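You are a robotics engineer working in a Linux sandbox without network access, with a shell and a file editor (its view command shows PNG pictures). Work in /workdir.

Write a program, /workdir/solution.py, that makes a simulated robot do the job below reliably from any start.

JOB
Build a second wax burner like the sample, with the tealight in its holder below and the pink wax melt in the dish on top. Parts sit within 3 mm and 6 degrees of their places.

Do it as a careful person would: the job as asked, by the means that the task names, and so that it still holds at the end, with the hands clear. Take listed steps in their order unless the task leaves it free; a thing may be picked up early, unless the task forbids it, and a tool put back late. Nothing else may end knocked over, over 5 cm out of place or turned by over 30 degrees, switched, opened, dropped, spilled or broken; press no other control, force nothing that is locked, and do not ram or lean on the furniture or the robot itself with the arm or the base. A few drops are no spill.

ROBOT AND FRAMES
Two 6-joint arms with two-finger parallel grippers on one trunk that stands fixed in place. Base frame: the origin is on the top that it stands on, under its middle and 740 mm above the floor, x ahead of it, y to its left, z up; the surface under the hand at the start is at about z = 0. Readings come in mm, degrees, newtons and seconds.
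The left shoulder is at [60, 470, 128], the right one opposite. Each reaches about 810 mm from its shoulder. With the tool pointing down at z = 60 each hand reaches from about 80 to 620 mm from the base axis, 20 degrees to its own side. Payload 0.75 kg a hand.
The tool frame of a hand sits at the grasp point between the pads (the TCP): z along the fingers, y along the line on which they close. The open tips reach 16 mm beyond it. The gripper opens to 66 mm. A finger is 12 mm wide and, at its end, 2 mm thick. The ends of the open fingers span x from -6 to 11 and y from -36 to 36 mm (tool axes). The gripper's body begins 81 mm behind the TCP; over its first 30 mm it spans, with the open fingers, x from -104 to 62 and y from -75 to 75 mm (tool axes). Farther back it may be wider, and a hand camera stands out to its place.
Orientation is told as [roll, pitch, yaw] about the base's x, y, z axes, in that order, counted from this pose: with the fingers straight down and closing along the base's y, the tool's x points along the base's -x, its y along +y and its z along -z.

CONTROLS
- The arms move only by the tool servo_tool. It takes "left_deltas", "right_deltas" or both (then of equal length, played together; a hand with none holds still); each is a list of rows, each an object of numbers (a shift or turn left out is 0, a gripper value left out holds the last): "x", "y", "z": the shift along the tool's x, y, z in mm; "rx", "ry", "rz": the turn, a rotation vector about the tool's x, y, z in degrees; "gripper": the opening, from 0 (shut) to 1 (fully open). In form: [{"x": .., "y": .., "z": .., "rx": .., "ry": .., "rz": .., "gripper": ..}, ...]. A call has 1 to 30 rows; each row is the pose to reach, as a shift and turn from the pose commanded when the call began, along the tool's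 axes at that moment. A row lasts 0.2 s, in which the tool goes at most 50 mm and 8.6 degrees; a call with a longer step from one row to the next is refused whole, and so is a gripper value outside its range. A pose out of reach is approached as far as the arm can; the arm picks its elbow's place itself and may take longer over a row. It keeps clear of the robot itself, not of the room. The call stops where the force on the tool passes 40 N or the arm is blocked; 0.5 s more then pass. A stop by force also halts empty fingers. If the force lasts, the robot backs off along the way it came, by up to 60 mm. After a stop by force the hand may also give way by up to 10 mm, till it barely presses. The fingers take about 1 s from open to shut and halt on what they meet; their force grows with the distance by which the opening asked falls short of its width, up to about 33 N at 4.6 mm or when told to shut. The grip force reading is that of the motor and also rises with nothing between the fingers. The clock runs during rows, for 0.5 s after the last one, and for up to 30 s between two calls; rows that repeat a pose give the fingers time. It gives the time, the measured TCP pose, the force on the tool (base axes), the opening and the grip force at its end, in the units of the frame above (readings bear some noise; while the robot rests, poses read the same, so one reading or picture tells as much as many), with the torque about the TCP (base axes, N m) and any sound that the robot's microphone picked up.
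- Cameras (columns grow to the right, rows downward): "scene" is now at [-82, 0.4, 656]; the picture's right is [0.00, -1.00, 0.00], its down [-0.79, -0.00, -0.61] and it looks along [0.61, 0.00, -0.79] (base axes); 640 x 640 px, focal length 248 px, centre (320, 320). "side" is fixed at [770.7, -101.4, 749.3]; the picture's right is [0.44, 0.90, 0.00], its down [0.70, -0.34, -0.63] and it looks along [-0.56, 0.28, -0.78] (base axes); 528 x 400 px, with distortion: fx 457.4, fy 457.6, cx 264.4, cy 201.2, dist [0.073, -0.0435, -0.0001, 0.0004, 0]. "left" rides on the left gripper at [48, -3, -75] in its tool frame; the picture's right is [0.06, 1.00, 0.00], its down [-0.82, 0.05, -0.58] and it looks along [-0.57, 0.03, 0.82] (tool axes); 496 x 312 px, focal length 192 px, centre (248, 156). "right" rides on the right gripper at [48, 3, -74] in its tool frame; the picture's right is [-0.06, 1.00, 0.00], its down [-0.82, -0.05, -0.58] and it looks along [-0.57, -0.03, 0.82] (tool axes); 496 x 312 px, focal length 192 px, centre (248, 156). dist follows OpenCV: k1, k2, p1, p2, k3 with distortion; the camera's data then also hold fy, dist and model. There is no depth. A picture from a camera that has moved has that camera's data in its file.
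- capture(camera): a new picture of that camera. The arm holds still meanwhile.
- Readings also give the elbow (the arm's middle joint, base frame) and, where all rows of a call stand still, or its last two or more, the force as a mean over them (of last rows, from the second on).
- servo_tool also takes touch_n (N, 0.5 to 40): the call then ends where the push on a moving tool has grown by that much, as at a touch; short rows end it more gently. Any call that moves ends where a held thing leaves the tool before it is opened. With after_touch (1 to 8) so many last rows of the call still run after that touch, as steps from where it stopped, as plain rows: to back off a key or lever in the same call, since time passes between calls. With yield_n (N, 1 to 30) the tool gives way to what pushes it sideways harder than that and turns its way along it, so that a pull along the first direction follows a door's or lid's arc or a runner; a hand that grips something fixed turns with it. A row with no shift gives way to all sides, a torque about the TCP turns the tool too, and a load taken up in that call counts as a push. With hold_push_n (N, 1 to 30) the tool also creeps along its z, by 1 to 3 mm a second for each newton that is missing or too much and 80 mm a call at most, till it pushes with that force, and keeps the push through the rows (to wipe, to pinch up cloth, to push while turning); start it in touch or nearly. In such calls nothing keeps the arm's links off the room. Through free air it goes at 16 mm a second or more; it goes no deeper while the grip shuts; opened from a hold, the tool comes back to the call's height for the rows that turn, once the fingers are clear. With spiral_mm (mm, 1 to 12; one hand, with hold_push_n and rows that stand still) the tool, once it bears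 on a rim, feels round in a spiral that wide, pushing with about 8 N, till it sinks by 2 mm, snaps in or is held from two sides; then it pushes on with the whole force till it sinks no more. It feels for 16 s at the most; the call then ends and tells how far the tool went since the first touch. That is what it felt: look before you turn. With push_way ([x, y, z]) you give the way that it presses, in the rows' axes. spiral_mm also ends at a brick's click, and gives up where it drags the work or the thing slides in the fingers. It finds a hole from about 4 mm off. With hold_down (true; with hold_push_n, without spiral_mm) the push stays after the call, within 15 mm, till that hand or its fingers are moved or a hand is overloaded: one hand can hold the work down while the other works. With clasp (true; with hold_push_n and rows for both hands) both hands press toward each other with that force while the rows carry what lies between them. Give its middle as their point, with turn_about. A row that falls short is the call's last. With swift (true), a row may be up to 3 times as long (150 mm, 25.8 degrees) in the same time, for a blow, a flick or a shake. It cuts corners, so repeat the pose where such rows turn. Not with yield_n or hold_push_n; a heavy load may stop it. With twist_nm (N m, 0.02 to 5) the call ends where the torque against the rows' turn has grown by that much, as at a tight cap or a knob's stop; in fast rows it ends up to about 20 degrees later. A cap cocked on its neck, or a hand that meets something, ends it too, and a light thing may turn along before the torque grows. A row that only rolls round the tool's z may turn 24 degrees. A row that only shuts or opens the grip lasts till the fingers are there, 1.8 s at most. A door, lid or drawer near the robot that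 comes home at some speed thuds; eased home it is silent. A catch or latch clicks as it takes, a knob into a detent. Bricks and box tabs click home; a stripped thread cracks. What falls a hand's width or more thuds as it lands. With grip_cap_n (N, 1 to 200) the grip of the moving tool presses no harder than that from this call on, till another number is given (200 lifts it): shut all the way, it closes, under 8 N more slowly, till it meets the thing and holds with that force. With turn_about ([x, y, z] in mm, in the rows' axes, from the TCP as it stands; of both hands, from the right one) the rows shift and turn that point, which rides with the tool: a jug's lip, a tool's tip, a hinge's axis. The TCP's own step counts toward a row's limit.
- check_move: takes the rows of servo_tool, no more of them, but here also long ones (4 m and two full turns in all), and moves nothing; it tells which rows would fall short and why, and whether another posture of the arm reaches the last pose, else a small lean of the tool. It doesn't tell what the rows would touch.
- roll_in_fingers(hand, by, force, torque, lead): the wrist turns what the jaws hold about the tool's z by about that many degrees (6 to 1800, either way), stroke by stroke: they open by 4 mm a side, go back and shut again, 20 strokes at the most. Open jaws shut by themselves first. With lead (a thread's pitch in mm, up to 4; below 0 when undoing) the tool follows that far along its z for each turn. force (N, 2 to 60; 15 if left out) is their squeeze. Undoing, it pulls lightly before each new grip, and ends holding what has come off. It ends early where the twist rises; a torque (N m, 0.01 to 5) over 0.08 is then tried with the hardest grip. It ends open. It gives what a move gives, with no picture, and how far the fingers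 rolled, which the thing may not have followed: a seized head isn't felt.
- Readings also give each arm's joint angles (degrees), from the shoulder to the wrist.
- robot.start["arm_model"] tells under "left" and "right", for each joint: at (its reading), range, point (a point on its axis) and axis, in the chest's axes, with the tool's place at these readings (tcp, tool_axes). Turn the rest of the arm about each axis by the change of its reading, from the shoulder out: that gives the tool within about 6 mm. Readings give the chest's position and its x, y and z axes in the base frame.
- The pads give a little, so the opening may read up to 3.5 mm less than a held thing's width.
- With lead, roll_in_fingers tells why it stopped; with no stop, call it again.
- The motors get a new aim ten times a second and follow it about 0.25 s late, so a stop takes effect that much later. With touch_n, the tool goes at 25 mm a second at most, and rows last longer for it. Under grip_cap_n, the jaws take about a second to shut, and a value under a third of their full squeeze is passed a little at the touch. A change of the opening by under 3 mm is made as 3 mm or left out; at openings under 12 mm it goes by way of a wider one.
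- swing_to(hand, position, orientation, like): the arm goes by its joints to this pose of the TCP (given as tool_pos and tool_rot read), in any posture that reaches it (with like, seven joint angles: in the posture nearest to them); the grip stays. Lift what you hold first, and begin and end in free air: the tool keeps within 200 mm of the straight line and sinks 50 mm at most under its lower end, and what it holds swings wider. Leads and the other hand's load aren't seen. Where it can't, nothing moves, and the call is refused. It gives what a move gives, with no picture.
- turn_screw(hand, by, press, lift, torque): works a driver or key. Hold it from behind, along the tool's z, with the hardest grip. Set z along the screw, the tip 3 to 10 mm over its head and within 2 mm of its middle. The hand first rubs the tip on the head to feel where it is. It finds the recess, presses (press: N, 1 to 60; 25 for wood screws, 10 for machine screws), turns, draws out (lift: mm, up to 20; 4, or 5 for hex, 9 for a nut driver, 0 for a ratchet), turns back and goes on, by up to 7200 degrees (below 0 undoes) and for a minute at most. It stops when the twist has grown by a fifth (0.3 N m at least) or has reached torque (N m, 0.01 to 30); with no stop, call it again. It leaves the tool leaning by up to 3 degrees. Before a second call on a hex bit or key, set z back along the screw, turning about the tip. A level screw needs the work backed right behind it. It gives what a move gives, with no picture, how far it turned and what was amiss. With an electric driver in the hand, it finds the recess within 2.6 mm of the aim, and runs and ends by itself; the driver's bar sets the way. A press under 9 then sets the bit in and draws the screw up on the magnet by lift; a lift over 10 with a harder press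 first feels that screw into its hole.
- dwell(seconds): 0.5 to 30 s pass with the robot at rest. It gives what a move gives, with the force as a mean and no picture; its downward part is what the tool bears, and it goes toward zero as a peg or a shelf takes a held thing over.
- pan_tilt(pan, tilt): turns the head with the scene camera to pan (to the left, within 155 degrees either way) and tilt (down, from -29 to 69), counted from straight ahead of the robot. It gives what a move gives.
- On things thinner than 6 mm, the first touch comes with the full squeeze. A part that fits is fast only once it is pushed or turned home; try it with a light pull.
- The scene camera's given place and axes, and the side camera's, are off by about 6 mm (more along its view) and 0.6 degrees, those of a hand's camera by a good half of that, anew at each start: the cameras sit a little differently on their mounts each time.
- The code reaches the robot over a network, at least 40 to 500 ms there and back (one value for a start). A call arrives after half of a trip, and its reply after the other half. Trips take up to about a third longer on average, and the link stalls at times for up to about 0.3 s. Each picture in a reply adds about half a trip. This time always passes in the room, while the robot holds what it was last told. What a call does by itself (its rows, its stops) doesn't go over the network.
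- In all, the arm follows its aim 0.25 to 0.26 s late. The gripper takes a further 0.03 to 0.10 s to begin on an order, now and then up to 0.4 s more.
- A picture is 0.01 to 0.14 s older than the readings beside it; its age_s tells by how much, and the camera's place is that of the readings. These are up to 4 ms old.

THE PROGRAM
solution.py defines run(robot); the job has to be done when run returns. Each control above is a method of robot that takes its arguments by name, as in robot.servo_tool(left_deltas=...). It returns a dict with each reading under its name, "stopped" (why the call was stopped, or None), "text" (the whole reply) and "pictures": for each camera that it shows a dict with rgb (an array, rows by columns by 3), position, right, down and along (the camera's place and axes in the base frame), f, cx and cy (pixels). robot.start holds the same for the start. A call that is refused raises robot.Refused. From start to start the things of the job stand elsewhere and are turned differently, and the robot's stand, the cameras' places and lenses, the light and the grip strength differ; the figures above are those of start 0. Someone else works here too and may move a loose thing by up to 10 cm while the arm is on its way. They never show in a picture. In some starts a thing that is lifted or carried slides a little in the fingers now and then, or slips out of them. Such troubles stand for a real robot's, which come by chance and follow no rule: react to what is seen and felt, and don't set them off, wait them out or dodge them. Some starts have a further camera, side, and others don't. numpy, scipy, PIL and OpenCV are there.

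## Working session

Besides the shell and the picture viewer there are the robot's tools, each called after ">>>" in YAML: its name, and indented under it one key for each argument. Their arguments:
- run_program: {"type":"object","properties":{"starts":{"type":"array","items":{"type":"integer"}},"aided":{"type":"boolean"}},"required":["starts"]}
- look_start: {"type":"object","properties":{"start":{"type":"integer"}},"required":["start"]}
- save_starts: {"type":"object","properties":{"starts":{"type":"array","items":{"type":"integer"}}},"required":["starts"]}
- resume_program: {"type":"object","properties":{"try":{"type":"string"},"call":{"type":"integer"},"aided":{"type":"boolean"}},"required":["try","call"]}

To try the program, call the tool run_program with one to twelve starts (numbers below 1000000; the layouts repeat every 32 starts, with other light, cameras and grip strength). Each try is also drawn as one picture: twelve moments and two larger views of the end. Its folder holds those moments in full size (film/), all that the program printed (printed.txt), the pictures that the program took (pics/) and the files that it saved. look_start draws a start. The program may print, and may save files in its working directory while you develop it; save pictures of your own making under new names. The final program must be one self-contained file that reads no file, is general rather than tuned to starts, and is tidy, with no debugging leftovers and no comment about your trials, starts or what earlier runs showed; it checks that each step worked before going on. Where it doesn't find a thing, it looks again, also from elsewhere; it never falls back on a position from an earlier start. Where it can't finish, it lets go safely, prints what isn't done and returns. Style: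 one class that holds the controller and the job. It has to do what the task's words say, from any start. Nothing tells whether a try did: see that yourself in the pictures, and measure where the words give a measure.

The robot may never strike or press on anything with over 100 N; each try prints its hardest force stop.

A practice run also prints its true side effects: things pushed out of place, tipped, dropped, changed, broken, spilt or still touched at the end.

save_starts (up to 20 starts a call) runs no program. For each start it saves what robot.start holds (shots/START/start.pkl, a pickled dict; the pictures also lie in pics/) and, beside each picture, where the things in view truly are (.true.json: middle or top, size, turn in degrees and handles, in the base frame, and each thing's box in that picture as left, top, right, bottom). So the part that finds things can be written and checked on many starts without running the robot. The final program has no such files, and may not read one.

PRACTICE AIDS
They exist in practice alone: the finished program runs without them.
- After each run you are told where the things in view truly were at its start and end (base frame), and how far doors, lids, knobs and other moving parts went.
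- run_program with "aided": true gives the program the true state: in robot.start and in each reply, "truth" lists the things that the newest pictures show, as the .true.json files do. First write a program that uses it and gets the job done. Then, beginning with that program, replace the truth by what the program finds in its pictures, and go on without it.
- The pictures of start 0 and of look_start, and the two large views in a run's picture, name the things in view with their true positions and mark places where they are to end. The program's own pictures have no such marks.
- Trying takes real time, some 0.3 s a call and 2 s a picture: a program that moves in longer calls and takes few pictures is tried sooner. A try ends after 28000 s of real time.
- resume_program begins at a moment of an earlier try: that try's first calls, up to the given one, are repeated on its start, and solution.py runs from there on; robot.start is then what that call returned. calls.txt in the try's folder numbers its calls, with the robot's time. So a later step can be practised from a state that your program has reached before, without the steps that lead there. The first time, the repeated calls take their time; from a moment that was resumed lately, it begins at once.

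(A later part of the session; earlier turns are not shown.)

View /workdir/pics/final10.png

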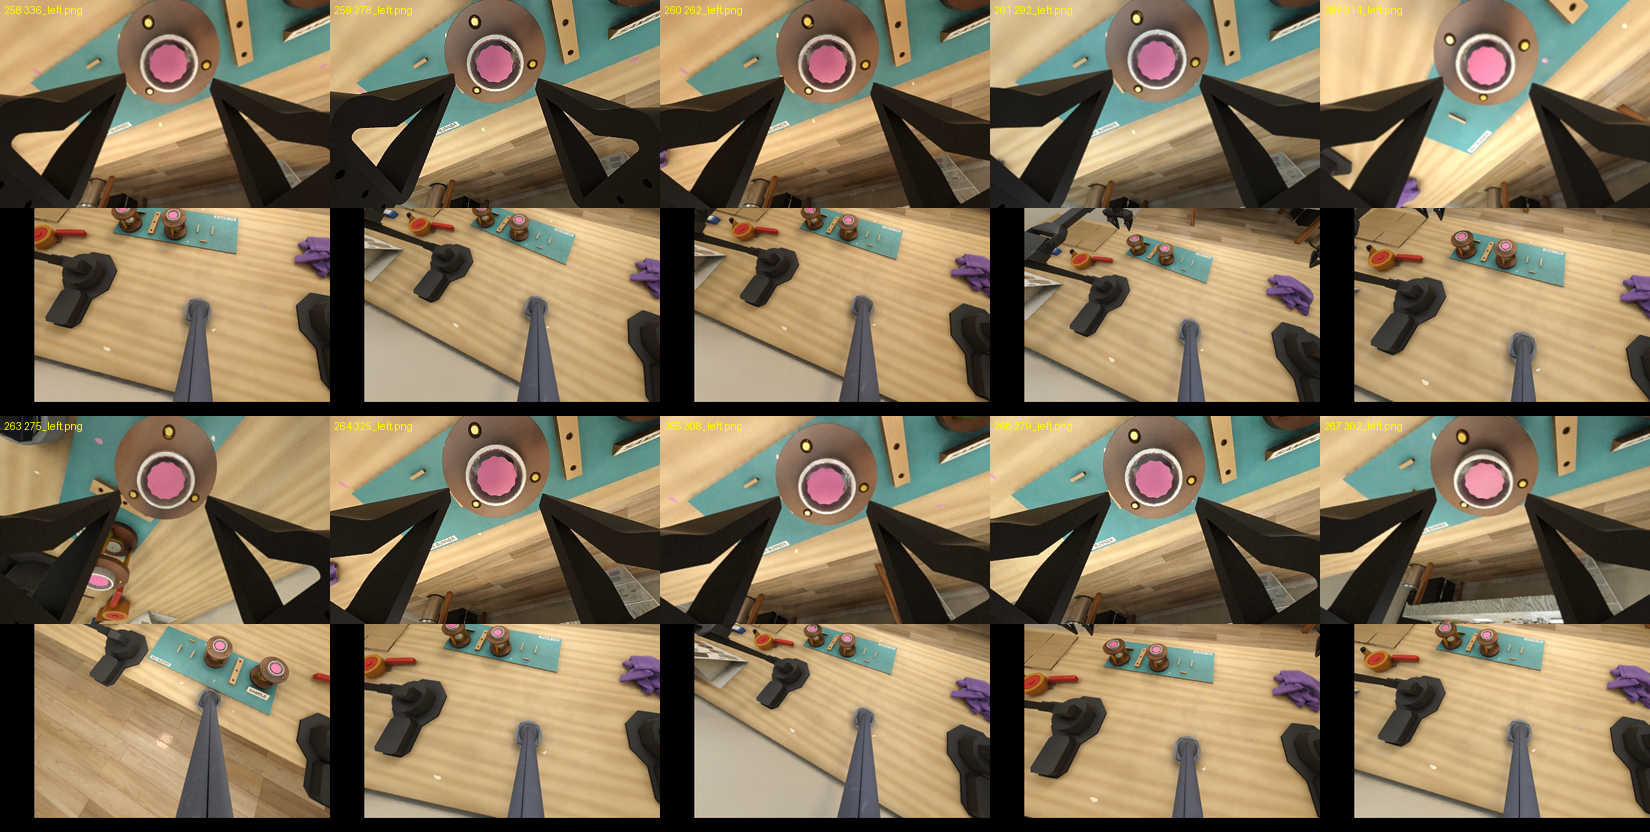

